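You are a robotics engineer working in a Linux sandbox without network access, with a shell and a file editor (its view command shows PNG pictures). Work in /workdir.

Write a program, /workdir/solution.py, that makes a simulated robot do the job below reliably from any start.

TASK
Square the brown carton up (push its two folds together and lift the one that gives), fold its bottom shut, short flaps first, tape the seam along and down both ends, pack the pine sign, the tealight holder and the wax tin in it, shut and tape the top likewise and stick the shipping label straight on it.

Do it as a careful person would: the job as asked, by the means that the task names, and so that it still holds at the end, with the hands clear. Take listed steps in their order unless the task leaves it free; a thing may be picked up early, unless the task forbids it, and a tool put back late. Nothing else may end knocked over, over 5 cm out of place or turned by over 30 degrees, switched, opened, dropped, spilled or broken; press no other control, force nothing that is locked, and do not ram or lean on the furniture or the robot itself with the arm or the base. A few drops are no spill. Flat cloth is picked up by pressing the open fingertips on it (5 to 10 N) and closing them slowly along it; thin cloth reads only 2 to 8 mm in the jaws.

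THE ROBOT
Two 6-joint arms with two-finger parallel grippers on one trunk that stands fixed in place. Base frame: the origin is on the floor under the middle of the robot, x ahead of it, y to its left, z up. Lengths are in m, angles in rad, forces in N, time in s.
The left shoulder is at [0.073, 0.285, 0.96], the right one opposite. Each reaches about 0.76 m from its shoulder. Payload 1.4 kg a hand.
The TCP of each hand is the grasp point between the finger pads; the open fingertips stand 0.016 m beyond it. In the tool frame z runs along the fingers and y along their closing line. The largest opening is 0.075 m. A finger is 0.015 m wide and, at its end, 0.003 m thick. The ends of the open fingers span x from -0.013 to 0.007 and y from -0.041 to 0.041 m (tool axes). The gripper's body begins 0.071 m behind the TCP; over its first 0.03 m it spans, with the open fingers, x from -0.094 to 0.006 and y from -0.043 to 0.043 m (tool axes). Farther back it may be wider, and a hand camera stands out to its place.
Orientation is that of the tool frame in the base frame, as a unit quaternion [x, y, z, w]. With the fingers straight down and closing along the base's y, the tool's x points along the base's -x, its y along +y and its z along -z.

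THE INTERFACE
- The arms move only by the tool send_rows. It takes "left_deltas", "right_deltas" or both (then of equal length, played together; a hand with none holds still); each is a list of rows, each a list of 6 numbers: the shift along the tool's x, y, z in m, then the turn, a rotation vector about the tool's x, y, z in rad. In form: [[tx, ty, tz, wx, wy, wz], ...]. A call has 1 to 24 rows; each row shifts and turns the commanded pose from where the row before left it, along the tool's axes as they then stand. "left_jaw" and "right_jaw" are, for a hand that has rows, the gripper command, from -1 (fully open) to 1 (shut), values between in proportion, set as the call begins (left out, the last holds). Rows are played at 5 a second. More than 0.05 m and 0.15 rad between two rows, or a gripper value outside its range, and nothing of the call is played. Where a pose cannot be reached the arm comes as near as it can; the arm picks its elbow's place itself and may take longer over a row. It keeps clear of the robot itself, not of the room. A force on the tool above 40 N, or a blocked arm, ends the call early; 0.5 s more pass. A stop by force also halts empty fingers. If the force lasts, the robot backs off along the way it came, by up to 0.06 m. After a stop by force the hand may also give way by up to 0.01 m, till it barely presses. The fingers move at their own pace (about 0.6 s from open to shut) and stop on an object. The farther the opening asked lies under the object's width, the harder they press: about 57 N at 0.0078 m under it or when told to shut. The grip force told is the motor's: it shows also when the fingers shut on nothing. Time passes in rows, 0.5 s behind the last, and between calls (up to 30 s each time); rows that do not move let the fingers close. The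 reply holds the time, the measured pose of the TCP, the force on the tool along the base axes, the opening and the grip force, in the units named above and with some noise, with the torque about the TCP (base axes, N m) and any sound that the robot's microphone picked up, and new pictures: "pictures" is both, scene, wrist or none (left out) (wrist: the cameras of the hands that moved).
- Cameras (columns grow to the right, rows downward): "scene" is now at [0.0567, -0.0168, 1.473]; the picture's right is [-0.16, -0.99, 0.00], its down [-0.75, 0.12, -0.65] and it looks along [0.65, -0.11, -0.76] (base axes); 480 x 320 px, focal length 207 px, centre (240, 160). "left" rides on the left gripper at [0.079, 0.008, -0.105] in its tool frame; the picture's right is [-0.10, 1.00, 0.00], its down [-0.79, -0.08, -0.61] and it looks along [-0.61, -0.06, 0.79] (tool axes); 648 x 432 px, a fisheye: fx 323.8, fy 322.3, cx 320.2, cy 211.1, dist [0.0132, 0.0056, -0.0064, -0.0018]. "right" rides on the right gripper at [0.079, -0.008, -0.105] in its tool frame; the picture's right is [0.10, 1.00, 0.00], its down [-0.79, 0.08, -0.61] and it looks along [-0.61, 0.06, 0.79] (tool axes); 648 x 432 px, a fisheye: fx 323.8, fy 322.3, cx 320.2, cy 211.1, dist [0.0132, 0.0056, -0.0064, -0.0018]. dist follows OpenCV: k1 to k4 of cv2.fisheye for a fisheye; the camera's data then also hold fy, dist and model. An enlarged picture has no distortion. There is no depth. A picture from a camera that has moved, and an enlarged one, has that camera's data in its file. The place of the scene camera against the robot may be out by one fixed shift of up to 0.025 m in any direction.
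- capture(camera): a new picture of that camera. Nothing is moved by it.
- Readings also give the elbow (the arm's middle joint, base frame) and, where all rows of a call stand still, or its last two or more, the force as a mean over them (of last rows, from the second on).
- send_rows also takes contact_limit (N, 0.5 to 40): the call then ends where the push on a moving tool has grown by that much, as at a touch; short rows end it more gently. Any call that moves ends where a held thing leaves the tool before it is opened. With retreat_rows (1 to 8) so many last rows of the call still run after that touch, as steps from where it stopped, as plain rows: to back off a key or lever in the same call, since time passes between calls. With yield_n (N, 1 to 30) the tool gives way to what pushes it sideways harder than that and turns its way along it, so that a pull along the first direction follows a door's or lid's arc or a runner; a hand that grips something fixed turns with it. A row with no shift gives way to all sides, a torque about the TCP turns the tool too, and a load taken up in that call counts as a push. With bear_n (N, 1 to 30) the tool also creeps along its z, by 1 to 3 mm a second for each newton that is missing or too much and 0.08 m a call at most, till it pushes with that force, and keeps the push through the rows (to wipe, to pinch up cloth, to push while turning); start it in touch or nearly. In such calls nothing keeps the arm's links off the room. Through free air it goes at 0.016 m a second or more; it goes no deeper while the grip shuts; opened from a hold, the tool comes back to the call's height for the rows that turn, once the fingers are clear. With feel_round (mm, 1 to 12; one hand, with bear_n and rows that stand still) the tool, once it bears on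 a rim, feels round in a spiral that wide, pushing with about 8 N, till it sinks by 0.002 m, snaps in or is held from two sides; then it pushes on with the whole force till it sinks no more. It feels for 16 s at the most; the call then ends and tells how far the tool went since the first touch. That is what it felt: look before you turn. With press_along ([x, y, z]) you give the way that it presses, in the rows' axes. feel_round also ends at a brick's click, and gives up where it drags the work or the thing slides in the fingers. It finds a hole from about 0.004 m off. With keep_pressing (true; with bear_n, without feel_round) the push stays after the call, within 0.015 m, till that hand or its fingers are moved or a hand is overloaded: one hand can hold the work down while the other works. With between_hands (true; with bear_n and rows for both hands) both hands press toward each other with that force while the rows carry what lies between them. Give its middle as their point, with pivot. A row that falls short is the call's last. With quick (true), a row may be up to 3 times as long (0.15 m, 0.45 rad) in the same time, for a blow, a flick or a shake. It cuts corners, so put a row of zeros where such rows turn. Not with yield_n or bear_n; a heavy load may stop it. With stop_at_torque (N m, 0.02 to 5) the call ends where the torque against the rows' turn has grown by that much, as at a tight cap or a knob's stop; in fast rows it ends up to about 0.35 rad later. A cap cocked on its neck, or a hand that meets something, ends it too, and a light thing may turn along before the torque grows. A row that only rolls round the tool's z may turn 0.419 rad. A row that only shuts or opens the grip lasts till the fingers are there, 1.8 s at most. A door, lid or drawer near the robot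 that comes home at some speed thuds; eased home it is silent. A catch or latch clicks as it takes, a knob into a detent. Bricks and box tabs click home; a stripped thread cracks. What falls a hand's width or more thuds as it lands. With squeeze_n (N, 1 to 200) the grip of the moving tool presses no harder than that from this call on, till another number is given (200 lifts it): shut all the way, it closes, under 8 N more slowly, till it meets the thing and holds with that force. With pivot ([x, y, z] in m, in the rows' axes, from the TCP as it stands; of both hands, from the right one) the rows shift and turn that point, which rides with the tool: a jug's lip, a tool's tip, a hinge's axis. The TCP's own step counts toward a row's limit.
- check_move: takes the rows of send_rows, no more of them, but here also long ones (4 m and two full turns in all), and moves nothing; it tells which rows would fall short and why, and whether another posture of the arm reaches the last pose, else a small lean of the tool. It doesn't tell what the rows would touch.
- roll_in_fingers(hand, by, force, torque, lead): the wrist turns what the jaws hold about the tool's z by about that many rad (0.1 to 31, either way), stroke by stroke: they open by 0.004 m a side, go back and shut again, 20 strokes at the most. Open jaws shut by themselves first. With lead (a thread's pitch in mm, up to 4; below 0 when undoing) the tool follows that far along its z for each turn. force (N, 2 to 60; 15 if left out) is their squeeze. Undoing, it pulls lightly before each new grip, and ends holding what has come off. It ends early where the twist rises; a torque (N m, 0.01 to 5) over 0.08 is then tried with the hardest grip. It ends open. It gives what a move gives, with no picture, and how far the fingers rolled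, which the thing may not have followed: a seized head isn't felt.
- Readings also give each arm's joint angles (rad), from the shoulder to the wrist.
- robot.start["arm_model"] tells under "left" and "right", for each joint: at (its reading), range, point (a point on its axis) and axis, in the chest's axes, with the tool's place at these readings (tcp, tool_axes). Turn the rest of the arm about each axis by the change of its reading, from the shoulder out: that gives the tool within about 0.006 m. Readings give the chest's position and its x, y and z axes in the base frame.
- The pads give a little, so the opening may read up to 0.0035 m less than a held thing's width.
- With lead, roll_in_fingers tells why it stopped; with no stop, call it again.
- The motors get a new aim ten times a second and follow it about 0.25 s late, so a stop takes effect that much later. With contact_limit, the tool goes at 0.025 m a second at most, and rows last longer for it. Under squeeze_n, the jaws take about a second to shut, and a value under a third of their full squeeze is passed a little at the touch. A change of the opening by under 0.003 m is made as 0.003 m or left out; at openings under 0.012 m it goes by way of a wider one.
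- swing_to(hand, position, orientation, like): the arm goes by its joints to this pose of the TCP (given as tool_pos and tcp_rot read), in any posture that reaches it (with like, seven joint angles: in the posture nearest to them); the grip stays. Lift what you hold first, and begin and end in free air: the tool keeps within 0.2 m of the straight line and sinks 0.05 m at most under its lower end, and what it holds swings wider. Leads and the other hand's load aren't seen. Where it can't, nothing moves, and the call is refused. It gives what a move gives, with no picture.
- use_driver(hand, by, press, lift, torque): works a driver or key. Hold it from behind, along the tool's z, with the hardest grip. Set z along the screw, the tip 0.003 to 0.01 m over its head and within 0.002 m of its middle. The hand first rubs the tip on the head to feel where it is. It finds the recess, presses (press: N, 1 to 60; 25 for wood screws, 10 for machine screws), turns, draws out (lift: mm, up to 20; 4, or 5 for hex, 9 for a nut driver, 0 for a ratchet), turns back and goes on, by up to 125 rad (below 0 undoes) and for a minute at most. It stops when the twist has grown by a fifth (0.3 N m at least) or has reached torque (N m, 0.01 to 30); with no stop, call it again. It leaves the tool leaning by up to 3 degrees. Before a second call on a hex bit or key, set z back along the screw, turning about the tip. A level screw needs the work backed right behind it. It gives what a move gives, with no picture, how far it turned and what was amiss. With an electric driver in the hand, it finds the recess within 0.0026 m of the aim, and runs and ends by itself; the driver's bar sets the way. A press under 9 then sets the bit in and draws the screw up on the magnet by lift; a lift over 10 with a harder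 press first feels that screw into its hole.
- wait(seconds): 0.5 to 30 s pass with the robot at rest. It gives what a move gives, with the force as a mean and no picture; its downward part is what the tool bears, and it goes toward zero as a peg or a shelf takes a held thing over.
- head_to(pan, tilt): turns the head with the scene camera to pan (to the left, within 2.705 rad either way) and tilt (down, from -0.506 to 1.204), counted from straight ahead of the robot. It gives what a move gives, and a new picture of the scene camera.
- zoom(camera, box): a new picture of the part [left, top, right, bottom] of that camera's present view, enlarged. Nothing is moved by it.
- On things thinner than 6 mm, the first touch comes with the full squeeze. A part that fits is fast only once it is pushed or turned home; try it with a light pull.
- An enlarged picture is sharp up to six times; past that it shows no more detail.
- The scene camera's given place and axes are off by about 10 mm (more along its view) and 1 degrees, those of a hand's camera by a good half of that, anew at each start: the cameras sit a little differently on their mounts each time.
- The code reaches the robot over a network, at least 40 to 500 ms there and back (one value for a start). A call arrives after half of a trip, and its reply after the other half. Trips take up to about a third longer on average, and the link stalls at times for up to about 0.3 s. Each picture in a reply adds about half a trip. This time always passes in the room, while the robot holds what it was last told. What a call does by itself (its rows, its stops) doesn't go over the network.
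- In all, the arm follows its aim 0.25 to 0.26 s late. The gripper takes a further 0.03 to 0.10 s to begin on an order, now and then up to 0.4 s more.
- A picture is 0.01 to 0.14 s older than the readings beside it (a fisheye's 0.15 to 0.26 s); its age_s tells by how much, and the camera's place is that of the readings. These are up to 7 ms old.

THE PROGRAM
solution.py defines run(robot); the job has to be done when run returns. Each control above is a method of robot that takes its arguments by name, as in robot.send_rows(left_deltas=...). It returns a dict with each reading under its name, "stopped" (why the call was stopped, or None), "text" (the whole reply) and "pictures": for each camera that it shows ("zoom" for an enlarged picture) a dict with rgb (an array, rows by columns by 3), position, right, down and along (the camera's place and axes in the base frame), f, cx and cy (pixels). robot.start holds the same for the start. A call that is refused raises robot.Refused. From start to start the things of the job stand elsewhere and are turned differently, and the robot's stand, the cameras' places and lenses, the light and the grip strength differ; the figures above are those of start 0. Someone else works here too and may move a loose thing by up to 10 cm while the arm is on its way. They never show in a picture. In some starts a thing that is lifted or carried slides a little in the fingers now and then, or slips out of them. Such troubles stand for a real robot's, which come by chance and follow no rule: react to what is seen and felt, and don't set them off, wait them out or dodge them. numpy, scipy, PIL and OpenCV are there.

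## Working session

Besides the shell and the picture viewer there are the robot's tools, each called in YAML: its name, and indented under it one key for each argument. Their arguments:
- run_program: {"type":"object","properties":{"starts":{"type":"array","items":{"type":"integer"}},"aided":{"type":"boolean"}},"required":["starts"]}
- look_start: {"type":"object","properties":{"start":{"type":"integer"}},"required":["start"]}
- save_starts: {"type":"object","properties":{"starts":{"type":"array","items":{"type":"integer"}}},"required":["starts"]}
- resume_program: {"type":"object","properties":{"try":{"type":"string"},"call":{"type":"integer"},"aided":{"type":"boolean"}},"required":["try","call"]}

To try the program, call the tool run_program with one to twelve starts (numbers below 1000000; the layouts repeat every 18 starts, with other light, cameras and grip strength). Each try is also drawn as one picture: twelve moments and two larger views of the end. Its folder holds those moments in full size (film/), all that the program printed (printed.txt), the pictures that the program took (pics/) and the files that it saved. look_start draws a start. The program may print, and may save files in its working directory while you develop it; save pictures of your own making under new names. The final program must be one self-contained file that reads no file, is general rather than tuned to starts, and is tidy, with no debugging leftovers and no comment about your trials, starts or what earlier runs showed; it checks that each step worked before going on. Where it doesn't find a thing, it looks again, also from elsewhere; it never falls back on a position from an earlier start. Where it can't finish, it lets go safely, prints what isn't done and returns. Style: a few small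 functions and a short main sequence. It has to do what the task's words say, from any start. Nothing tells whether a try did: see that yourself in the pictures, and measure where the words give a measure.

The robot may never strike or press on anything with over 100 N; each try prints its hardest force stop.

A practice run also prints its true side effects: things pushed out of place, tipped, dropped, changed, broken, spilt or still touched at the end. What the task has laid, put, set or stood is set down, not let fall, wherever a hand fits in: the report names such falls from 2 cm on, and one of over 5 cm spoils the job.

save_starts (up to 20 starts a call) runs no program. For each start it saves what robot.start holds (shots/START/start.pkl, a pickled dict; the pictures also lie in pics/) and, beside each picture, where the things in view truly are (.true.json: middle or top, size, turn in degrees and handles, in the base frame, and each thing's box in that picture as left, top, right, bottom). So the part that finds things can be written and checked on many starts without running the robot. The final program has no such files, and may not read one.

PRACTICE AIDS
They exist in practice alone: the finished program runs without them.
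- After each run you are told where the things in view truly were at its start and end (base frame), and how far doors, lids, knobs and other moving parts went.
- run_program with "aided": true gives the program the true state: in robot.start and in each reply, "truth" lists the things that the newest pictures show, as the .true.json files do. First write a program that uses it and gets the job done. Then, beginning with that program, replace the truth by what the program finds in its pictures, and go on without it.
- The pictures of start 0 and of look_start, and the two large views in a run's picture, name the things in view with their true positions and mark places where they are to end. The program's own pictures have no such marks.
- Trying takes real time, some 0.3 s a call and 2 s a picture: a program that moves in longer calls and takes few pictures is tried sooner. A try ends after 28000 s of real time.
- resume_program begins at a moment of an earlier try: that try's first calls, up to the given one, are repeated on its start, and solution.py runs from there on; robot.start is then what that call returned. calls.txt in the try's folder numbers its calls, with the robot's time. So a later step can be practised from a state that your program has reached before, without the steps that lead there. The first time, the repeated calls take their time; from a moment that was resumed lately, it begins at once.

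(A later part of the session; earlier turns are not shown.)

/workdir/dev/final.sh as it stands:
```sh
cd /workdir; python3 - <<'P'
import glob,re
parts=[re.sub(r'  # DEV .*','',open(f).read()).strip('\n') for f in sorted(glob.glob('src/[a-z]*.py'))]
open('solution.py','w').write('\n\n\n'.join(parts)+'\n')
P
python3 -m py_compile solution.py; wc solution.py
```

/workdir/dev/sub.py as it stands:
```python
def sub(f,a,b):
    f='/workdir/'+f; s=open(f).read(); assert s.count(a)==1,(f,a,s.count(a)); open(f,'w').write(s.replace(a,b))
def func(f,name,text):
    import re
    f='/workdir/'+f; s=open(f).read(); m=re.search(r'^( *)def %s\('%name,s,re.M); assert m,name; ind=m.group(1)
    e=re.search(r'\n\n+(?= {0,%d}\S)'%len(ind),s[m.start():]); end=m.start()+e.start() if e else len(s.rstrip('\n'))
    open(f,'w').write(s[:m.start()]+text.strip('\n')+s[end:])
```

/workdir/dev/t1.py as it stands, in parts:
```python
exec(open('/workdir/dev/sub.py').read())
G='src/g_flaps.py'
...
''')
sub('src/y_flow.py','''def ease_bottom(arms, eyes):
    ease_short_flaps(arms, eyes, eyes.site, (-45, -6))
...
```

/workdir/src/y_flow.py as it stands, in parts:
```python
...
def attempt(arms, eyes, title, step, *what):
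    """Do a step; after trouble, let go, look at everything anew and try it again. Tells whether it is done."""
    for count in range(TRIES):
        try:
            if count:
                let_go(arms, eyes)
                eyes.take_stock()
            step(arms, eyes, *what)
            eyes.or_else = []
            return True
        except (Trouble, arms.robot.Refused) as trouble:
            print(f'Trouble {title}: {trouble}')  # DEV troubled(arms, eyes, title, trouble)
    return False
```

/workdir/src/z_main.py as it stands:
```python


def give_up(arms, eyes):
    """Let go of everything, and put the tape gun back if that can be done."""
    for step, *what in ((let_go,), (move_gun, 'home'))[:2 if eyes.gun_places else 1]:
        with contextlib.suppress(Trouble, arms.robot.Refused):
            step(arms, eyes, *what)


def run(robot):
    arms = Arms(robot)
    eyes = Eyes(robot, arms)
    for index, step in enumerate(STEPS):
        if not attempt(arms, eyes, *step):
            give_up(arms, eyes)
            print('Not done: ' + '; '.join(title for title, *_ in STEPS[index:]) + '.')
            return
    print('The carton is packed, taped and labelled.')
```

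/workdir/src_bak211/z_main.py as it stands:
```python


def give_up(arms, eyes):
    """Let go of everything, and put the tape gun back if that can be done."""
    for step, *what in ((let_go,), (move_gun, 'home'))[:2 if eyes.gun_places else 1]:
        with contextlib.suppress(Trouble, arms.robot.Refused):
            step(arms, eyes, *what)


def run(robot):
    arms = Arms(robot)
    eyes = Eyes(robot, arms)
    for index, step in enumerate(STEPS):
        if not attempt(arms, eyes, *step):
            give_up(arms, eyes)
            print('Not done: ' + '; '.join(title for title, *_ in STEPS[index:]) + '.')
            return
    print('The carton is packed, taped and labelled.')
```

```bash
cd /workdir && grep -n "#53[0-9]\|#54[0-2]" runs/211_start133/log.txt | cut -c1-400 | head -30; grep -n "" runs/211_start133/calls.txt | sed -n 536,543p | cut -c1-300; cat src/h_tape.py
```

```text
191:     #530 heard: rip
192:     #531 heard: rip
193:     #532 heard: snap
194:1142 #534 BOX 3 (0.422 -0.039) y-36 a90[90 93 90 90] TRUE 3 (0.422 -0.031) y-36 a88[90 90 91 90]
195:1142 #535 BOX 3 (0.422 -0.039) y-36 a90[90 90 90 90] TRUE 3 (0.422 -0.031) y-36 a88[90 90 91 90]
196:1156 #540 held gun off [-0. -0. -0.] [ 0.  0. -0.] true [-0.  8. -1.]
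197:1156 #540 > run_strip
199:#541 T seal>run_strip>go>roll>play>play: the arm was stopped: stopped in row 9 (left hand): the arm was blocked; the commanded pose is now the measured
200:1160 #542 > let_go
536:536 1148.9 s send_rows
537:537 1150.6 s send_rows
538:538 1153.7 s send_rows
539:539 1156.2 s send_rows
540:540 1156.5 s zoom
541:541 1160.0 s send_rows
542:542 1160.4 s zoom
543:543 1163.8 s send_rows
# ---------------------------------------------------------------- the tape gun

CARRY_HOLDS = [handle_hold(1, *how) for how in ((75, 0.215, 0), (85, 0.219, 0.003), (95, 0.228, 0.008), (105, 0.24, 0.011))]
WORK_HOLD = handle_hold(-1, 75, 0.195, 0)
GUN_JAWS = 0.052


def hold_room(arms, hold, *guns):
    return arms.room(['gun', 'black board'], GUN_JAWS, left=[hold.pose(gun).back(by) for gun in guns for by in (0, 0.08)])


def carry_hold(arms, *guns):
    return max(CARRY_HOLDS, key=lambda hold: min(0.02, hold_room(arms, hold, *guns)))


def pick_gun(arms, eyes, hold):
    """Lift the gun; gives the hold as it has come out."""
    arms.arm['left'].take()
    gun = approach(arms, eyes.gun, lambda gun: dict(left=hold.pose(gun).back(0.07)), opening=GUN_JAWS)
    arms.move(step=0.012, rest=1, left=hold.pose(gun))
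    expect(arms.held_up('left') < 0.016, 'the fingers do not get down round the handle')
    hold = hold._replace(at=hold.at - max(0, arms.held_up('left') - 0.002) * hold.axes[:, 2])  # DEV log(arms, 'pick held up %.0f' % (1000 * arms.held_up('left')))
    arms.move(rest=4, opening=0, left=hold.pose(gun))
    expect(0.012 < arms.gap('left') < 0.035, 'the handle is not between the fingers')
    arms.arm['left'].take(*hold.load(), hold.pose(gun))
    arms.things.pop('gun')
    arms.move(step=0.012, left=hold.pose(gun).moved(0.03 * UP))
    return hold


def put_gun(arms, eyes, hold, gun):
    arms.set_down('left', hold.pose(gun), GUN_JAWS, 0.08)
    eyes.foresee_gun(gun)


def move_gun(arms, eyes, to):
    """Lay the gun at one of its places on its board."""
    place = eyes.gun_places[to]
    for _ in range(3):
        gun = eyes.gun()
        if norm(gun.block().middle - place.block().middle) < 0.025 and gun.axes[:, 0] @ place.axes[:, 0] > cos(12):
            return
        put_gun(arms, eyes, pick_gun(arms, eyes, carry_hold(arms, gun, place)), place)
        arms.park('left')
    raise Trouble('the tape gun is not in its place')


def gun_stand(arms, home):
    """Where the gun waits between jobs: across the free end of its board, so that both holds reach it."""
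    board, carry = arms.things['black board'], carry_hold(arms, home)

    def lying(yaw, ahead, aside):
        return lying_gun([*(board.middle + board.axes @ [ahead, aside, 0])[:2], yaw])

    def merit(yaw, ahead, aside):
        gun = lying(yaw, ahead, aside)
        beside_feeder = (arms.things['feeder'].gap(gun.roller + GUN_BALLS[:, :3] @ gun.axes.T) - GUN_BALLS[:, 3]).min()
        room = min(0.028, hold_room(arms, carry, gun) + 0.008, hold_room(arms, WORK_HOLD, gun), beside_feeder + 0.005)
        return room + 0.02 * aside - 0.00005 * abs(yaw + 80)

    return lying(*best(merit, (-95, -90, -85, -80, -75, -70, -60), np.arange(-0.085, -0.04, 0.01), (0.09, 0.065, 0.04, 0.025, 0.01, -0.01)))


def roller_at(box, hold, along, height, lean, push=0.0, press=0.0):
    """The gun upright in the seam's plane, its handle leaning toward the left end."""
    nose, way = -cos(lean) * UP - sin(lean) * box.along, cos(lean) * box.along - sin(lean) * UP
    gun = Gun(box.top + along * box.along + height * UP, np.column_stack([nose, -way, np.cross(way, nose)]))
    return hold.pose(gun, push * box.along - press * UP)


def sight_gun(arms, eyes, hold):
    """Measure how the gun really sits in the hand."""
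    tcp, axes = arms.reading('left')
    gun = eyes.held_gun(hold.gun(tcp, axes))
    hold = Hold(axes.T @ (gun.roller - tcp), axes.T @ gun.axes)
    arms.arm['left'].take(*hold.load(), arms.arm['left'].origin)
    return hold


def roll(arms, box, hold, *places, step=0.006, rest=1, trim=()):
    """Lead the roller through places and keep it over the seam. Gives the words for what was heard."""
    arms.heard.clear()
    arms.move(step=step, rest=rest, left=[roller_at(box, hold, *place) for place in places])
    arms.trim('left', box.across, *trim)
    return arms.heard.copy()


def tack(arms, box, hold):
    """A short strip across the middle of the seam keeps the flaps shut while the right hand makes way.
    Tells whether the tape was heard to take hold and to unroll."""
    go, low = functools.partial(roll, arms, box, hold), ROLLER - 0.004
    go((0.005, 0.028, 33), step=0.012, rest=2, trim=(UP, box.along))
    press = next((press for press in (7, 10, 13) if 'rip' in go((0.005, low, 33), (0.005, low, 33, 0, press), step=0.005)), 0)
    heard = go((0.04, low, 29, 0, press), step=0.01, trim=[box.along]) | go((0.08, low, 25, 0, press), step=0.01)
    go((0.08, ROLLER, 25), (0.08, 0.08, 25), (0.095, 0.12, 25), step=0.012, rest=0)
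    return press and 'rip' in heard


def steady(box, across, force=0.0, height=0.0):
    """The right fingertips on the shut flaps: beside the seam with the hand leaning out of the gun's way, or on the seam."""
    along, bearing, pitch = (np.interp(across, [0, 0.055], ends) for ends in ([-0.06, -0.04], [50, 40], [46, 35]))
    axes = frame(box.axes @ [-cos(pitch) * sin(bearing), cos(pitch) * cos(bearing), -sin(pitch)], UP)
    return Pose(box.top + along * box.along + across * box.across + height * UP, axes, -force * UP, np.array([-0.011, 0, 0.015]))


def run_strip(arms, eyes, hold):
    """One strip up the right end, along the seam and down the left end, cut off on the blade.
    Tells whether the tape was heard to unroll on both ends."""
    box, end, tail = eyes.box, HALF_LENGTH + CARD + ROLLER, 0.055

    def go(*places, **how):
        return roll(arms, box, hold, *places, **how)

    go((-end - 0.025, 0.04, 25), (-end - 0.025, -tail + 0.003, 12), step=0.025, trim=(UP, box.along))
    touch = go((-end - 0.012, -tail + 0.003, 8), (-end - 0.002, -tail + 0.004, 6), trim=[UP])
    expect(any('rip' in touch | go((-end, -tail + 0.005, 6, push), rest=2) for push in (6, 7.5, 9)), 'the tape does not take hold')
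    rising = go((-end, -0.022, 6, 5))
    early = go((-end, -0.002, 7, 5), trim=[UP])
    early |= go((-end, 0.004, 8, 3), (-end + 0.002, ROLLER, 10, 1), trim=[UP])
    up_the_end = 'rip' in rising | early
    early |= go((-end + 0.012, ROLLER + 0.003, 14), (-end + 0.024, ROLLER + 0.002, 18), trim=[box.along])
    arms.arm['left'].bias = arms.arm['left'].bias * [1, 1, 0]
    for along, lean in ((-0.085, 20), (-0.03, 31), (0.03, 42), (0.085, 50)):
        early |= go((along, ROLLER, lean, 0, 7), step=0.01, trim=[box.along])
    arms.move(step=0.012, right=[steady(box, 0.055), steady(box, 0.055, 0, 0.035), steady(box, 0, 0, 0.035)])
    box = eyes.carton()
    arms.reach(right=steady(box, 0, 0, 0.015))
    arms.move(step=0.008, right=[steady(box, 0), steady(box, 0, 14)])
    early |= go((end - 0.02, ROLLER, 54, 0, 5), (end - 0.012, ROLLER, 58), trim=[box.along])
    early |= go((end - 0.002, ROLLER / 2, 61), (end, -0.008, 63), (end, -0.02, 63), trim=[UP])
    late = go((end, -0.022, 63, -5), (end, -0.037, 63, -6), trim=[UP])
    early |= late
    late |= go((end, -tail, 63, -6), trim=[UP])
    down_the_end = 'rip' in late and arms.lag('left')[2] > -0.02
    go((end, -tail, 28, -4), step=0.008)
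    go((0.16, -0.03, 25), (0.17, 0.06, 20), step=0.012)
    return up_the_end and down_the_end and 'snap' not in early


def seal(arms, eyes):
    """Fold the long flaps shut and tape them."""
    if eyes.carton().taped:
        slide(arms, eyes, eyes.site, taping_yaw(eyes.site) - 2)
        arms.park()
    else:
        shut_long_flaps(arms, eyes)
    hold = pick_gun(arms, eyes, WORK_HOLD)
    arms.move(left=arms.aim('left').moved(0.08 * UP))
    box = eyes.carton()
    arms.travel(left=roller_at(box, hold, 0.03, 0.05, 25))
    hold = sight_gun(arms, eyes, hold)
    if not box.taped:
        expect(tack(arms, box, hold), 'the tape does not take hold')
        arms.withdraw('right')
        expect(eyes.carton().flaps[NEAR] > 78, 'the tack does not hold')
        eyes.or_else = []
        box = eyes.carton(skew=90, flaps=SHUT, taped=True)
    expect(abs(box.yaw - taping_yaw(eyes.site)) < 14, 'the carton has turned')
    arms.travel(right=steady(box, 0.055, 0, 0.03), opening=0)
    arms.move(step=0.008, rest=1, right=[steady(box, 0.055), steady(box, 0.055, 14)])
    arms.move(rest=2, left=roller_at(box, hold, -0.06, 0.05, 15))
    hold = sight_gun(arms, eyes, hold)
    whole = run_strip(arms, eyes, hold)  # DEV print('STRIP', whole)
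    arms.withdraw('right')
    put_gun(arms, eyes, hold, eyes.gun_places['stand'])
    arms.park()  # DEV eyes.carton(); ends(arms, eyes)
    expect(whole, 'the strip is not whole')
```

```bash
cd /workdir && python3 - <<'P'
exec(open('/workdir/dev/sub.py').read())
sub('src/y_flow.py',"except (Trouble, arms.robot.Refused) as trouble:","except Exception as trouble:")
sub('src/z_main.py',"contextlib.suppress(Trouble, arms.robot.Refused)","contextlib.suppress(Exception)")
P
sh dev/final.sh
```

```text
  2297  14432 116069 solution.py
```

run_program:
  starts: [1000,1001,1002,1003,1004,1005,1006,1007,1008,1009,1010,1011]

```text
start 1000: the program ran to its end; ended at 342 s after 207 calls; force stops 4, the hardest at 40 N; side effects: none; picture: runs/212_start1000/film.png
truly, at the start (base frame, m): pine sign middle [0.325, -0.369, 0.764], turned 123.0 degrees; brown carton inside top [0.357, 0.189, 0.818], turned -96.0 degrees; tealight holder middle [0.402, -0.265, 0.775], turned 117.0 degrees; wax tin middle [0.452, -0.349, 0.769], turned 121.0 degrees; shipping label middle [0.493, 0.548, 0.83], turned -93.0 degrees; red work board middle [0.385, -0.334, 0.747], turned 121.0 degrees; brown carton front bottom flap middle [0.313, 0.194, 0.742], turned to 0.0 degrees (shut 90.0, open 0.0); brown carton left bottom flap middle [0.32, 0.223, 0.748], turned to 0.0 degrees (shut 90.0, open 0.0); brown carton back bottom flap middle [0.297, 0.045, 0.751], turned to 0.0 degrees (shut 90.0, open 0.0); brown carton left wall middle [0.405, 0.214, 0.748], turned to 2.0 degrees (shut 90.0, open 0.0); brown carton back wall middle [0.386, 0.035, 0.751], turned to 178.0 degrees (shut 90.0, open 0.0); brown carton right bottom flap middle [0.298, 0.014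, 0.744], turned to -0.0 degrees (shut 90.0, open 0.0); brown carton right wall middle [0.383, 0.005, 0.744], turned to 2.0 degrees (shut 90.0, open 0.0); brown carton left top flap middle [0.489, 0.205, 0.748], turned to 0.0 degrees (shut 90.0, open 0.0); brown carton front top flap middle [0.49, 0.175, 0.742], turned to 0.0 degrees (shut 90.0, open 0.0); brown carton back top flap middle [0.474, 0.026, 0.751], turned to 0.0 degrees (shut 90.0, open 0.0)
truly, at the end (base frame, m): pine sign middle [0.325, -0.369, 0.764], turned 123.0 degrees; brown carton inside top [0.357, 0.179, 0.818], turned -96.0 degrees; tealight holder middle [0.402, -0.265, 0.775], turned 117.0 degrees; wax tin middle [0.452, -0.349, 0.769], turned 121.0 degrees; shipping label middle [0.493, 0.548, 0.83], turned -93.0 degrees; red tape gun middle [0.416, 0.415, 0.784], turned -3.0 degrees; black work board middle [0.424, 0.48, 0.747], turned -93.0 degrees; red work board middle [0.385, -0.334, 0.747], turned 121.0 degrees; label feeder middle [0.519, 0.547, 0.792], turned -93.0 degrees; brown carton left bottom flap middle [0.32, 0.213, 0.748], turned to 0.0 degrees (shut 90.0, open 0.0); brown carton front bottom flap middle [0.313, 0.184, 0.742], turned to 0.1 degrees (shut 90.0, open 0.0); brown carton left wall middle [0.405, 0.204, 0.748], turned to 2.0 degrees (shut 90.0, open 0.0)
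truly, parts that move: brown carton front bottom flap turns from 90 (shut) to 0 (open) degrees: 0 at the start, 0 to 0.1 on the way, 0.1 at the end; brown carton left bottom flap turns from 90 (shut) to 0 (open) degrees: 0 at the start, 0 to 0 on the way, 0 at the end; brown carton back bottom flap turns from 90 (shut) to 0 (open) degrees: 0 at the start, 0 to 0 on the way, 0 at the end; brown carton left wall turns from 90 (shut) to 0 (open) degrees: 2 at the start, 2 to 2 on the way, 2 at the end; brown carton back wall turns from 90 (shut) to 0 (open) degrees: 178 at the start, 178 to 178 on the way, 178 at the end; brown carton right bottom flap turns from 90 (shut) to 0 (open) degrees: -0 at the start, -0 to -0 on the way, -0 at the end; brown carton right wall turns from 90 (shut) to 0 (open) degrees: 2 at the start, 2 to 2 on the way, 2 at the end; brown carton left top flap turns from 90 (shut) to 0 (open) degrees: 0 at the start, 0 to 0 on the way, 0 at the end
Trouble squaring the carton up: the arm was stopped: stopped in row 8 (right hand): the force on the tool passed its limit at 40 N (the readings are from after the stop); the commanded pose is now the measured one
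Trouble squaring the carton up: the arm was stopped: stopped in row 8 (right hand): the force on the tool passed its limit at 40 N (the readings are from after the stop); the commanded pose is now the measured one
Trouble squaring the carton up: the arm was stopped: stopped in row 8 (right hand): the force on the tool passed its limit at 40 N (the readings are from after the stop); the commanded pose is now the measured one
Trouble squaring the carton up: the arm was stopped: stopped in row 8 (right hand): the force on the tool passed its limit at 40 N (the readings are from after the stop); the commanded pose is now the measured one
Not done: squaring the carton up; standing it bottom up; easing the short bottom flaps; folding the short bottom flaps; shutting and taping the bottom; turning the carton upright; opening it wide; packing the pine sign; packing the tealight holder; packing the wax tin; folding the short top flaps; shutting and taping the top; putting the tape gun back; laying the label on; rubbing the label on.

start 1001: the program ran to its end; ended at 1204 s after 659 calls; force stops 0; side effects: none; picture: runs/212_start1001/film.png
truly, at the start (base frame, m): pine sign middle [0.487, -0.344, 0.764], turned -94.0 degrees; brown carton inside top [0.356, 0.029, 0.818], turned -97.0 degrees; tealight holder middle [0.362, -0.38, 0.775], turned -100.0 degrees; wax tin middle [0.373, -0.283, 0.769], turned -96.0 degrees; shipping label middle [0.54, 0.426, 0.83], turned -86.0 degrees; brown carton left bottom flap middle [0.319, 0.064, 0.748], turned to 0.0 degrees (shut 90.0, open 0.0); brown carton back bottom flap middle [0.294, -0.114, 0.751], turned to 0.0 degrees (shut 90.0, open 0.0); brown carton front bottom flap middle [0.312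, 0.035, 0.742], turned to 0.0 degrees (shut 90.0, open 0.0); brown carton back wall middle [0.382, -0.125, 0.751], turned to 178.0 degrees (shut 90.0, open 0.0); brown carton left wall middle [0.404, 0.054, 0.748], turned to 2.0 degrees (shut 90.0, open 0.0); brown carton back top flap middle [0.47, -0.135, 0.751], turned to 0.0 degrees (shut 90.0, open 0.0); red work board middle [0.418, -0.336, 0.747], turned -96.0 degrees; brown carton left top flap middle [0.488, 0.044, 0.748], turned to 0.0 degrees (shut 90.0, open 0.0); red tape gun middle [0.479, 0.281, 0.784], turned 4.0 degrees; black work board middle [0.481, 0.349, 0.747], turned -86.0 degrees
truly, at the end (base frame, m): brown carton middle [0.452, 0.02, 0.792], turned -98.0 degrees; brown carton inside top [0.376, 0.031, 0.748], turned -98.0 degrees; shipping label middle [0.347, 0.032, 0.845], turned 171.0 degrees; red work board middle [0.418, -0.336, 0.747], turned -96.0 degrees; black work board middle [0.481, 0.349, 0.747], turned -86.0 degrees; label feeder middle [0.567, 0.428, 0.792], turned -86.0 degrees; red tape gun middle [0.482, 0.284, 0.784], turned 5.0 degrees; brown carton left wall middle [0.392, 0.139, 0.792], turned to 91.5 degrees (shut 90.0, open 0.0)
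truly, parts that move: brown carton left bottom flap turns from 90 (shut) to 0 (open) degrees: 0 at the start, -43.9 to 172 on the way, 89.7 at the end; brown carton back bottom flap turns from 90 (shut) to 0 (open) degrees: 0 at the start, -10.6 to 90.5 on the way, 90 at the end; brown carton front bottom flap turns from 90 (shut) to 0 (open) degrees: 0 at the start, 0 to 90.4 on the way, 90 at the end; brown carton back wall turns from 90 (shut) to 0 (open) degrees: 178 at the start, 45 to 178 on the way, 88.5 at the end; brown carton left wall turns from 90 (shut) to 0 (open) degrees: 2 at the start, 2 to 135 on the way, 91.5 at the end; brown carton back top flap turns from 90 (shut) to 0 (open) degrees: 0 at the start, -0.1 to 90.4 on the way, 90 at the end; brown carton left top flap turns from 90 (shut) to 0 (open) degrees: 0 at the start, -69.4 to 172 on the way, 92.8 at the end; brown carton front top flap turns from 90 (shut) to 0 (open) degrees: 0 at the start, -5.5 to 90.6 on the way, 90.6 at the end
The carton is packed, taped and labelled.

start 1002: the program ran to its end; ended at 1284 s after 663 calls; force stops 0; side effects: none; picture: runs/212_start1002/film.png
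truly, at the start (base frame, m): pine sign middle [0.435, -0.473, 0.764], turned 84.0 degrees; brown carton inside top [0.381, -0.048, 0.818], turned -86.0 degrees; tealight holder middle [0.56, -0.44, 0.775], turned 78.0 degrees; wax tin middle [0.548, -0.537, 0.769], turned 82.0 degrees; shipping label middle [0.562, 0.39, 0.83], turned -100.0 degrees; brown carton left bottom flap middle [0.338, -0.02, 0.748], turned to 0.0 degrees (shut 90.0, open 0.0); brown carton front bottom flap middle [0.337, -0.051, 0.742], turned to 0.0 degrees (shut 90.0, open 0.0); brown carton left wall middle [0.423, -0.014, 0.748], turned to 2.0 degrees (shut 90.0, open 0.0); brown carton left top flap middle [0.508, -0.008, 0.748], turned to 0.0 degrees (shut 90.0, open 0.0); brown carton back bottom flap middle [0.347, -0.2, 0.751], turned to 0.0 degrees (shut 90.0, open 0.0); brown carton front top flap middle [0.514, -0.038, 0.742], turned to 0.0 degrees (shut 90.0, open 0.0); red tape gun middle [0.468, 0.264, 0.784], turned -10.0 degrees; brown carton back wall middle [0.436, -0.194, 0.751], turned to 178.0 degrees (shut 90.0, open 0.0); brown carton right bottom flap middle [0.353, -0.23, 0.744], turned to -0.0 degrees (shut 90.0, open 0.0); brown carton back top flap middle [0.524, -0.188, 0.751], turned to 0.0 degrees (shut 90.0, open 0.0); red work board middle [0.504, -0.483, 0.747], turned 82.0 degrees
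truly, at the end (base frame, m): brown carton middle [0.454, 0.019, 0.792], turned -100.0 degrees; brown carton inside top [0.378, 0.032, 0.748], turned -100.0 degrees; shipping label middle [0.348, 0.029, 0.845], turned 170.0 degrees; red work board middle [0.504, -0.483, 0.747], turned 82.0 degrees; black work board middle [0.486, 0.33, 0.747], turned -100.0 degrees; red tape gun middle [0.468, 0.265, 0.784], turned -9.0 degrees; label feeder middle [0.588, 0.386, 0.792], turned -100.0 degrees; brown carton left wall middle [0.396, 0.136, 0.792], turned to 88.3 degrees (shut 90.0, open 0.0)
truly, parts that move: brown carton left bottom flap turns from 90 (shut) to 0 (open) degrees: 0 at the start, -44.8 to 172 on the way, 89.7 at the end; brown carton front bottom flap turns from 90 (shut) to 0 (open) degrees: 0 at the start, 0 to 90.5 on the way, 90 at the end; brown carton left wall turns from 90 (shut) to 0 (open) degrees: 2 at the start, 2 to 135 on the way, 88.3 at the end; brown carton left top flap turns from 90 (shut) to 0 (open) degrees: 0 at the start, -69.7 to 172 on the way, 94 at the end; brown carton back bottom flap turns from 90 (shut) to 0 (open) degrees: 0 at the start, -12.9 to 90.6 on the way, 90 at the end; brown carton front top flap turns from 90 (shut) to 0 (open) degrees: 0 at the start, -2.9 to 90.5 on the way, 90.5 at the end; brown carton back wall turns from 90 (shut) to 0 (open) degrees: 178 at the start, 45 to 178 on the way, 91.7 at the end; brown carton right bottom flap turns from 90 (shut) to 0 (open) degrees: -0 at the start, -43.6 to 172 on the way, 89.9 at the end
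The carton is packed, taped and labelled.

start 1003: the program ran to its end; ended at 1228 s after 668 calls; force stops 0; side effects: none; picture: runs/212_start1003/film.png
truly, at the start (base frame, m): pine sign middle [0.571, -0.465, 0.764], turned -73.0 degrees; brown carton inside top [0.408, 0.0, 0.818], turned -80.0 degrees; tealight holder middle [0.469, -0.545, 0.775], turned -79.0 degrees; wax tin middle [0.443, -0.451, 0.769], turned -75.0 degrees; shipping label middle [0.629, 0.382, 0.83], turned -92.0 degrees; brown carton left bottom flap middle [0.363, 0.023, 0.748], turned to 0.0 degrees (shut 90.0, open 0.0); brown carton front bottom flap middle [0.365, -0.008, 0.742], turned to 0.0 degrees (shut 90.0, open 0.0); brown carton left wall middle [0.447, 0.037, 0.748], turned to 2.0 degrees (shut 90.0, open 0.0); brown carton back bottom flap middle [0.391, -0.155, 0.751], turned to 0.0 degrees (shut 90.0, open 0.0); brown carton left top flap middle [0.531, 0.052, 0.748], turned to 0.0 degrees (shut 90.0, open 0.0); brown carton back wall middle [0.478, -0.14, 0.751], turned to 178.0 degrees (shut 90.0, open 0.0); brown carton front top flap middle [0.54, 0.023, 0.742], turned to 0.0 degrees (shut 90.0, open 0.0); brown carton back top flap middle [0.566, -0.125, 0.751], turned to 0.0 degrees (shut 90.0, open 0.0); red tape gun middle [0.553, 0.245, 0.784], turned -2.0 degrees
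truly, at the end (base frame, m): brown carton middle [0.47, 0.016, 0.792], turned -98.0 degrees; pine sign middle [0.425, 0.014, 0.757], turned 80.0 degrees; brown carton inside top [0.394, 0.027, 0.748], turned -98.0 degrees; tealight holder middle [0.361, 0.031, 0.764], turned 80.0 degrees; wax tin middle [0.426, 0.025, 0.78], turned 81.0 degrees; shipping label middle [0.369, 0.027, 0.845], turned 171.0 degrees; red work board middle [0.504, -0.484, 0.747], turned -75.0 degrees; brown carton left wall middle [0.409, 0.136, 0.792], turned to 92.3 degrees (shut 90.0, open 0.0)
truly, parts that move: brown carton left bottom flap turns from 90 (shut) to 0 (open) degrees: 0 at the start, -44.9 to 172 on the way, 89.7 at the end; brown carton front bottom flap turns from 90 (shut) to 0 (open) degrees: 0 at the start, 0 to 90.5 on the way, 90 at the end; brown carton left wall turns from 90 (shut) to 0 (open) degrees: 2 at the start, 2 to 135 on the way, 92.3 at the end; brown carton back bottom flap turns from 90 (shut) to 0 (open) degrees: 0 at the start, -15.3 to 90.4 on the way, 90 at the end; brown carton left top flap turns from 90 (shut) to 0 (open) degrees: 0 at the start, -70 to 172 on the way, 98.1 at the end; brown carton back wall turns from 90 (shut) to 0 (open) degrees: 178 at the start, 45 to 178 on the way, 87.7 at the end; brown carton front top flap turns from 90 (shut) to 0 (open) degrees: 0 at the start, -2.2 to 90.6 on the way, 90.6 at the end; brown carton back top flap turns from 90 (shut) to 0 (open) degrees: 0 at the start, -0.5 to 90.5 on the way, 90.2 at the end
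Trouble packing the tealight holder: the fingers have come down on the tealight holder
The carton is packed, taped and labelled.

start 1004: the program ran to its end; ended at 1143 s after 643 calls; force stops 0; side effects: none; picture: runs/212_start1004/film.png
truly, at the start (base frame, m): brown carton middle [0.33, -0.005, 0.742], turned -90.0 degrees; pine sign middle [0.267, -0.421, 0.764], turned 57.0 degrees; brown carton inside top [0.285, -0.005, 0.818], turned -90.0 degrees; tealight holder middle [0.394, -0.45, 0.775], turned 51.0 degrees; wax tin middle [0.337, -0.53, 0.769], turned 55.0 degrees; shipping label middle [0.405, 0.357, 0.83], turned -90.0 degrees; label feeder middle [0.431, 0.357, 0.792], turned -90.0 degrees; black work board middle [0.34, 0.285, 0.747], turned -90.0 degrees; red tape gun middle [0.334, 0.217, 0.784], turned 0.0 degrees; brown carton right bottom flap middle [0.245, -0.185, 0.744], turned to -0.0 degrees (shut 90.0, open 0.0); brown carton back bottom flap middle [0.241, -0.155, 0.751], turned to 0.0 degrees (shut 90.0, open 0.0); brown carton back wall middle [0.33, -0.155, 0.751], turned to 178.0 degrees (shut 90.0, open 0.0); red work board middle [0.324, -0.462, 0.747], turned 55.0 degrees; brown carton back top flap middle [0.419, -0.155, 0.751], turned to 0.0 degrees (shut 90.0, open 0.0); brown carton front bottom flap middle [0.241, -0.005, 0.742], turned to 0.0 degrees (shut 90.0, open 0.0); brown carton left bottom flap middle [0.245, 0.025, 0.748], turned to 0.0 degrees (shut 90.0, open 0.0)
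truly, at the end (base frame, m): brown carton middle [0.423, -0.052, 0.792], turned -123.0 degrees; pine sign middle [0.391, -0.024, 0.757], turned 55.0 degrees; brown carton inside top [0.359, -0.01, 0.748], turned -123.0 degrees; tealight holder middle [0.33, 0.009, 0.764], turned 54.0 degrees; wax tin middle [0.389, -0.024, 0.78], turned 55.0 degrees; shipping label middle [0.335, 0.004, 0.845], turned 146.0 degrees; red work board middle [0.324, -0.462, 0.747], turned 55.0 degrees; label feeder middle [0.431, 0.357, 0.792], turned -90.0 degrees; black work board middle [0.34, 0.285, 0.747], turned -90.0 degrees; red tape gun middle [0.334, 0.219, 0.784], turned 0.0 degrees; scrap tray middle [0.358, 0.81, 0.752], turned -90.0 degrees; brown carton right wall middle [0.302, -0.097, 0.792], turned to 92.3 degrees (shut 90.0, open 0.0)
truly, parts that move: brown carton right bottom flap turns from 90 (shut) to 0 (open) degrees: -0 at the start, -43.3 to 172 on the way, 89.9 at the end; brown carton back bottom flap turns from 90 (shut) to 0 (open) degrees: 0 at the start, -8 to 90.4 on the way, 90 at the end; brown carton back wall turns from 90 (shut) to 0 (open) degrees: 178 at the start, 45 to 178 on the way, 87.7 at the end; brown carton back top flap turns from 90 (shut) to 0 (open) degrees: 0 at the start, -0.7 to 90.4 on the way, 90.2 at the end; brown carton front bottom flap turns from 90 (shut) to 0 (open) degrees: 0 at the start, -0.5 to 90.5 on the way, 90 at the end; brown carton left bottom flap turns from 90 (shut) to 0 (open) degrees: 0 at the start, -44.7 to 172 on the way, 89.7 at the end; brown carton left wall turns from 90 (shut) to 0 (open) degrees: 2 at the start, 2 to 135 on the way, 92.3 at the end; brown carton left top flap turns from 90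 (shut) to 0 (open) degrees: 0 at the start, -69.3 to 172 on the way, 93 at the end
The carton is packed, taped and labelled.

start 1005: the program ran to its end; ended at 1167 s after 612 calls; force stops 0; side effects: none; picture: runs/212_start1005/film.png
truly, at the start (base frame, m): pine sign middle [0.346, -0.431, 0.764], turned 2.0 degrees; brown carton inside top [0.26, -0.012, 0.818], turned -92.0 degrees; tealight holder middle [0.395, -0.552, 0.775], turned -4.0 degrees; wax tin middle [0.297, -0.551, 0.769], turned 0.0 degrees; shipping label middle [0.419, 0.342, 0.83], turned -89.0 degrees; brown carton left wall middle [0.306, 0.016, 0.748], turned to 2.0 degrees (shut 90.0, open 0.0); brown carton left bottom flap middle [0.221, 0.019, 0.748], turned to 0.0 degrees (shut 90.0, open 0.0); brown carton front bottom flap middle [0.216, -0.01, 0.742], turned to 0.0 degrees (shut 90.0, open 0.0); brown carton left top flap middle [0.391, 0.013, 0.748], turned to 0.0 degrees (shut 90.0, open 0.0); brown carton right bottom flap middle [0.213, -0.191, 0.744], turned to -0.0 degrees (shut 90.0, open 0.0); brown carton front top flap middle [0.394, -0.017, 0.742], turned to 0.0 degrees (shut 90.0, open 0.0); brown carton back wall middle [0.299, -0.164, 0.751], turned to 178.0 degrees (shut 90.0, open 0.0); brown carton back bottom flap middle [0.211, -0.16, 0.751], turned to 0.0 degrees (shut 90.0, open 0.0); brown carton back top flap middle [0.388, -0.167, 0.751], turned to 0.0 degrees (shut 90.0, open 0.0); red tape gun middle [0.351, 0.2, 0.784], turned 1.0 degrees; red work board middle [0.345, -0.501, 0.747], turned 0.0 degrees
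truly, at the end (base frame, m): brown carton middle [0.41, -0.064, 0.792], turned -122.0 degrees; pine sign middle [0.375, -0.04, 0.757], turned 57.0 degrees; brown carton inside top [0.345, -0.023, 0.748], turned -122.0 degrees; tealight holder middle [0.319, -0.007, 0.764], turned 57.0 degrees; wax tin middle [0.379, -0.041, 0.78], turned 58.0 degrees; shipping label middle [0.319, -0.006, 0.845], turned 147.0 degrees; red work board middle [0.345, -0.501, 0.747], turned 0.0 degrees; label feeder middle [0.451, 0.342, 0.792], turned -89.0 degrees; black work board middle [0.36, 0.268, 0.747], turned -89.0 degrees; scrap tray middle [0.358, 0.76, 0.752], turned -90.0 degrees; red tape gun middle [0.351, 0.199, 0.784], turned 2.0 degrees; brown carton right wall middle [0.289, -0.111, 0.792], turned to 92.4 degrees (shut 90.0, open 0.0); brown carton right top flap middle [0.311, -0.08, 0.834], turned to 97.5 degrees (shut 90.0, open 0.0)
truly, parts that move: brown carton left wall turns from 90 (shut) to 0 (open) degrees: 2 at the start, 2 to 135.1 on the way, 92.4 at the end; brown carton left bottom flap turns from 90 (shut) to 0 (open) degrees: 0 at the start, -45.2 to 172 on the way, 89.7 at the end; brown carton front bottom flap turns from 90 (shut) to 0 (open) degrees: 0 at the start, -0.3 to 90.5 on the way, 90 at the end; brown carton left top flap turns from 90 (shut) to 0 (open) degrees: 0 at the start, -70.2 to 172 on the way, 93.5 at the end; brown carton right bottom flap turns from 90 (shut) to 0 (open) degrees: -0 at the start, -43.9 to 172 on the way, 89.8 at the end; brown carton front top flap turns from 90 (shut) to 0 (open) degrees: 0 at the start, -2.7 to 90.5 on the way, 90.5 at the end; brown carton back wall turns from 90 (shut) to 0 (open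) degrees: 178 at the start, 45 to 178 on the way, 87.6 at the end; brown carton back bottom flap turns from 90 (shut) to 0 (open) degrees: 0 at the start, -9 to 90.5 on the way, 90 at the end
The carton is packed, taped and labelled.

start 1006: the program ran to its end; ended at 1223 s after 656 calls; force stops 0; side effects: none; picture: runs/212_start1006/film.png
truly, at the start (base frame, m): pine sign middle [0.4, -0.382, 0.764], turned 99.0 degrees; brown carton inside top [0.244, 0.075, 0.818], turned -77.0 degrees; tealight holder middle [0.513, -0.317, 0.775], turned 93.0 degrees; wax tin middle [0.525, -0.414, 0.769], turned 97.0 degrees; shipping label middle [0.441, 0.447, 0.83], turned -85.0 degrees; brown carton left wall middle [0.28, 0.115, 0.748], turned to 2.0 degrees (shut 90.0, open 0.0); brown carton left top flap middle [0.363, 0.134, 0.748], turned to 0.0 degrees (shut 90.0, open 0.0); brown carton front top flap middle [0.373, 0.106, 0.742], turned to 0.0 degrees (shut 90.0, open 0.0); brown carton left bottom flap middle [0.197, 0.095, 0.748], turned to 0.0 degrees (shut 90.0, open 0.0); brown carton front bottom flap middle [0.201, 0.065, 0.742], turned to 0.0 degrees (shut 90.0, open 0.0); brown carton back bottom flap middle [0.235, -0.081, 0.751], turned to 0.0 degrees (shut 90.0, open 0.0); brown carton back wall middle [0.322, -0.06, 0.751], turned to 178.0 degrees (shut 90.0, open 0.0); brown carton back top flap middle [0.408, -0.04, 0.751], turned to 0.0 degrees (shut 90.0, open 0.0); red tape gun middle [0.382, 0.302, 0.784], turned 5.0 degrees; carton leaflet middle [0.578, -0.021, 0.873], turned -90.0 degrees; black work board middle [0.382, 0.37, 0.747], turned -85.0 degrees
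truly, at the end (base frame, m): brown carton middle [0.407, -0.007, 0.792], turned -119.0 degrees; pine sign middle [0.367, 0.015, 0.757], turned -119.0 degrees; brown carton inside top [0.34, 0.031, 0.748], turned -119.0 degrees; tealight holder middle [0.308, 0.045, 0.764], turned -118.0 degrees; wax tin middle [0.366, 0.015, 0.78], turned -118.0 degrees; shipping label middle [0.301, 0.034, 0.845], turned 150.0 degrees; black work board middle [0.383, 0.37, 0.747], turned -85.0 degrees; label feeder middle [0.467, 0.449, 0.792], turned -85.0 degrees; red tape gun middle [0.382, 0.3, 0.784], turned 7.0 degrees; red work board middle [0.469, -0.373, 0.747], turned 97.0 degrees
truly, parts that move: brown carton left wall turns from 90 (shut) to 0 (open) degrees: 2 at the start, 2 to 135 on the way, 88.7 at the end; brown carton left top flap turns from 90 (shut) to 0 (open) degrees: 0 at the start, -69.9 to 172 on the way, 94.6 at the end; brown carton front top flap turns from 90 (shut) to 0 (open) degrees: 0 at the start, -2.3 to 90.6 on the way, 90.5 at the end; brown carton left bottom flap turns from 90 (shut) to 0 (open) degrees: 0 at the start, -44.1 to 172 on the way, 89.7 at the end; brown carton front bottom flap turns from 90 (shut) to 0 (open) degrees: 0 at the start, 0 to 90.5 on the way, 90 at the end; brown carton back bottom flap turns from 90 (shut) to 0 (open) degrees: 0 at the start, -5.9 to 90.5 on the way, 90 at the end; brown carton back wall turns from 90 (shut) to 0 (open) degrees: 178 at the start, 45 to 178 on the way, 91.3 at the end; brown carton back top flap turns from 90 (shut) to 0 (open) degrees: 0 at the start, 0 to 90.5 on the way, 90.1 at the end
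The carton is packed, taped and labelled.

start 1007: the program ran to its end; ended at 1177 s after 642 calls; force stops 0; side effects: none; picture: runs/212_start1007/film.png
truly, at the start (base frame, m): pine sign middle [0.493, -0.445, 0.764], turned -91.0 degrees; brown carton inside top [0.297, 0.006, 0.818], turned -79.0 degrees; tealight holder middle [0.371, -0.49, 0.775], turned -97.0 degrees; wax tin middle [0.376, -0.392, 0.769], turned -93.0 degrees; shipping label middle [0.464, 0.365, 0.83], turned -91.0 degrees; brown carton left bottom flap middle [0.252, 0.028, 0.748], turned to 0.0 degrees (shut 90.0, open 0.0); brown carton left wall middle [0.335, 0.045, 0.748], turned to 2.0 degrees (shut 90.0, open 0.0); brown carton front bottom flap middle [0.254, -0.002, 0.742], turned to 0.0 degrees (shut 90.0, open 0.0); brown carton left top flap middle [0.418, 0.061, 0.748], turned to 0.0 degrees (shut 90.0, open 0.0); brown carton front top flap middle [0.428, 0.032, 0.742], turned to 0.0 degrees (shut 90.0, open 0.0); red work board middle [0.424, -0.442, 0.747], turned -93.0 degrees; brown carton back bottom flap middle [0.283, -0.149, 0.751], turned to 0.0 degrees (shut 90.0, open 0.0); red tape gun middle [0.39, 0.226, 0.784], turned -1.0 degrees; brown carton back wall middle [0.37, -0.132, 0.751], turned to 178.0 degrees (shut 90.0, open 0.0); brown carton right bottom flap middle [0.292, -0.178, 0.744], turned to -0.0 degrees (shut 90.0, open 0.0); brown carton right wall middle [0.376, -0.162, 0.744], turned to 2.0 degrees (shut 90.0, open 0.0)
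truly, at the end (base frame, m): brown carton middle [0.459, -0.002, 0.792], turned -99.0 degrees; pine sign middle [0.415, 0.008, 0.757], turned 79.0 degrees; brown carton inside top [0.383, 0.01, 0.748], turned -99.0 degrees; tealight holder middle [0.351, 0.018, 0.764], turned 81.0 degrees; wax tin middle [0.419, 0.01, 0.78], turned 80.0 degrees; shipping label middle [0.347, 0.011, 0.845], turned 171.0 degrees; red work board middle [0.424, -0.442, 0.747], turned -93.0 degrees; black work board middle [0.398, 0.294, 0.747], turned -91.0 degrees; label feeder middle [0.49, 0.364, 0.792], turned -91.0 degrees; red tape gun middle [0.395, 0.227, 0.784], turned -2.0 degrees; scrap tray middle [0.408, 0.81, 0.752], turned -90.0 degrees
truly, parts that move: brown carton left bottom flap turns from 90 (shut) to 0 (open) degrees: 0 at the start, -44.1 to 172 on the way, 89.7 at the end; brown carton left wall turns from 90 (shut) to 0 (open) degrees: 2 at the start, 2 to 135 on the way, 90.7 at the end; brown carton front bottom flap turns from 90 (shut) to 0 (open) degrees: 0 at the start, -1.5 to 90.6 on the way, 90 at the end; brown carton left top flap turns from 90 (shut) to 0 (open) degrees: 0 at the start, -69.7 to 172 on the way, 98.5 at the end; brown carton front top flap turns from 90 (shut) to 0 (open) degrees: 0 at the start, -1.9 to 90.9 on the way, 90.9 at the end; brown carton back bottom flap turns from 90 (shut) to 0 (open) degrees: 0 at the start, -7.3 to 90.5 on the way, 90 at the end; brown carton back wall turns from 90 (shut) to 0 (open) degrees: 178 at the start, 45 to 178 on the way, 89.3 at the end; brown carton right bottom flap turns from 90 (shut) to 0 (open) degrees: -0 at the start, -44.5 to 172 on the way, 89.9 at the end
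The carton is packed, taped and labelled.

start 1008: the program ran to its end; ended at 1376 s after 727 calls; force stops 0; side effects: none; picture: runs/212_start1008/film.png
truly, at the start (base frame, m): pine sign middle [0.582, -0.487, 0.764], turned -94.0 degrees; brown carton inside top [0.386, -0.092, 0.818], turned -93.0 degrees; tealight holder middle [0.458, -0.525, 0.775], turned -100.0 degrees; wax tin middle [0.468, -0.427, 0.769], turned -96.0 degrees; shipping label middle [0.628, 0.351, 0.83], turned -87.0 degrees; brown carton back bottom flap middle [0.334, -0.239, 0.751], turned to 0.0 degrees (shut 90.0, open 0.0); brown carton left bottom flap middle [0.347, -0.06, 0.748], turned to 0.0 degrees (shut 90.0, open 0.0); brown carton front bottom flap middle [0.341, -0.09, 0.742], turned to 0.0 degrees (shut 90.0, open 0.0); brown carton back wall middle [0.423, -0.244, 0.751], turned to 178.0 degrees (shut 90.0, open 0.0); brown carton left wall middle [0.432, -0.064, 0.748], turned to 2.0 degrees (shut 90.0, open 0.0); brown carton back top flap middle [0.512, -0.248, 0.751], turned to 0.0 degrees (shut 90.0, open 0.0); brown carton left top flap middle [0.516, -0.068, 0.748], turned to 0.0 degrees (shut 90.0, open 0.0); red work board middle [0.513, -0.48, 0.747], turned -96.0 degrees; red tape gun middle [0.562, 0.208, 0.784], turned 3.0 degrees; black work board middle [0.566, 0.276, 0.747], turned -87.0 degrees
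truly, at the end (base frame, m): brown carton middle [0.456, -0.011, 0.792], turned -99.0 degrees; pine sign middle [0.412, -0.002, 0.757], turned -100.0 degrees; brown carton inside top [0.38, 0.001, 0.748], turned -99.0 degrees; tealight holder middle [0.342, 0.005, 0.764], turned 80.0 degrees; shipping label middle [0.351, -0.013, 0.845], turned 169.0 degrees; red work board middle [0.513, -0.48, 0.747], turned -96.0 degrees
truly, parts that move: brown carton back bottom flap turns from 90 (shut) to 0 (open) degrees: 0 at the start, -12.6 to 90.5 on the way, 90 at the end; brown carton left bottom flap turns from 90 (shut) to 0 (open) degrees: 0 at the start, -44 to 172 on the way, 89.7 at the end; brown carton front bottom flap turns from 90 (shut) to 0 (open) degrees: 0 at the start, -0.9 to 90.6 on the way, 90.1 at the end; brown carton back wall turns from 90 (shut) to 0 (open) degrees: 178 at the start, 45 to 178 on the way, 89 at the end; brown carton left wall turns from 90 (shut) to 0 (open) degrees: 2 at the start, 2 to 135 on the way, 91 at the end; brown carton back top flap turns from 90 (shut) to 0 (open) degrees: 0 at the start, -2.2 to 90.7 on the way, 90.3 at the end; brown carton left top flap turns from 90 (shut) to 0 (open) degrees: 0 at the start, -69.3 to 172 on the way, 94.2 at the end; brown carton front top flap turns from 90 (shut) to 0 (open) degrees: 0 at the start, -1.8 to 90.7 on the way, 90.7 at the end
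Trouble packing the pine sign: the arm was stopped: stopped in row 4 (right hand): the held thing left the tool; the commanded pose is now the measured one
The carton is packed, taped and labelled.

start 1009: the program ran to its end; ended at 1578 s after 749 calls; force stops 1, the hardest at 40 N; side effects: none; picture: runs/212_start1009/film.png
truly, at the start (base frame, m): pine sign middle [0.591, -0.479, 0.764], turned -143.0 degrees; brown carton inside top [0.385, 0.045, 0.818], turned -90.0 degrees; tealight holder middle [0.481, -0.409, 0.775], turned -149.0 degrees; wax tin middle [0.562, -0.354, 0.769], turned -145.0 degrees; shipping label middle [0.505, 0.407, 0.83], turned -90.0 degrees; brown carton left bottom flap middle [0.345, 0.075, 0.748], turned to 0.0 degrees (shut 90.0, open 0.0); brown carton front bottom flap middle [0.341, 0.045, 0.742], turned to 0.0 degrees (shut 90.0, open 0.0); brown carton left wall middle [0.43, 0.075, 0.748], turned to 2.0 degrees (shut 90.0, open 0.0); red tape gun middle [0.434, 0.267, 0.784], turned 0.0 degrees; brown carton left top flap middle [0.515, 0.075, 0.748], turned to 0.0 degrees (shut 90.0, open 0.0); brown carton front top flap middle [0.519, 0.045, 0.742], turned to 0.0 degrees (shut 90.0, open 0.0); brown carton back bottom flap middle [0.341, -0.105, 0.751], turned to 0.0 degrees (shut 90.0, open 0.0); black work board middle [0.44, 0.335, 0.747], turned -90.0 degrees; brown carton back wall middle [0.43, -0.105, 0.751], turned to 178.0 degrees (shut 90.0, open 0.0); brown carton right bottom flap middle [0.345, -0.135, 0.744], turned to -0.0 degrees (shut 90.0, open 0.0); brown carton right wall middle [0.43, -0.135, 0.744], turned to 2.0 degrees (shut 90.0, open 0.0)
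truly, at the end (base frame, m): brown carton middle [0.461, 0.026, 0.792], turned -100.0 degrees; brown carton inside top [0.385, 0.04, 0.748], turned -100.0 degrees; shipping label middle [0.358, 0.024, 0.845], turned 169.0 degrees; black work board middle [0.44, 0.335, 0.747], turned -90.0 degrees; label feeder middle [0.531, 0.407, 0.792], turned -90.0 degrees; red tape gun middle [0.429, 0.264, 0.784], turned 1.0 degrees; red work board middle [0.551, -0.422, 0.747], turned -145.0 degrees; brown carton left wall middle [0.404, 0.141, 0.792], turned to 87.4 degrees (shut 90.0, open 0.0); brown carton left top flap middle [0.399, 0.104, 0.837], turned to 93.2 degrees (shut 90.0, open 0.0)
truly, parts that move: brown carton left bottom flap turns from 90 (shut) to 0 (open) degrees: 0 at the start, -43.5 to 172 on the way, 89.7 at the end; brown carton front bottom flap turns from 90 (shut) to 0 (open) degrees: 0 at the start, -0.4 to 90.5 on the way, 90 at the end; brown carton left wall turns from 90 (shut) to 0 (open) degrees: 2 at the start, 2 to 135 on the way, 87.4 at the end; brown carton left top flap turns from 90 (shut) to 0 (open) degrees: 0 at the start, -69.3 to 172 on the way, 93.2 at the end; brown carton front top flap turns from 90 (shut) to 0 (open) degrees: 0 at the start, -2.5 to 90.4 on the way, 90.4 at the end; brown carton back bottom flap turns from 90 (shut) to 0 (open) degrees: 0 at the start, -13.2 to 90.5 on the way, 90 at the end; brown carton back wall turns from 90 (shut) to 0 (open) degrees: 178 at the start, 45 to 178 on the way, 92.6 at the end; brown carton right bottom flap turns from 90 (shut) to 0 (open) degrees: -0 at the start, -43.9 to 172 on the way, 89.7 at the end
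Trouble packing the pine sign: the fingers have come down on the pine sign
Trouble packing the pine sign: the fingers have come down on the pine sign
Trouble rubbing the label on: the arm was stopped: stopped in row 3 (right hand): the force on the tool passed its limit at 40 N (the readings are from after the stop); the commanded pose is now the measured one
The carton is packed, taped and labelled.

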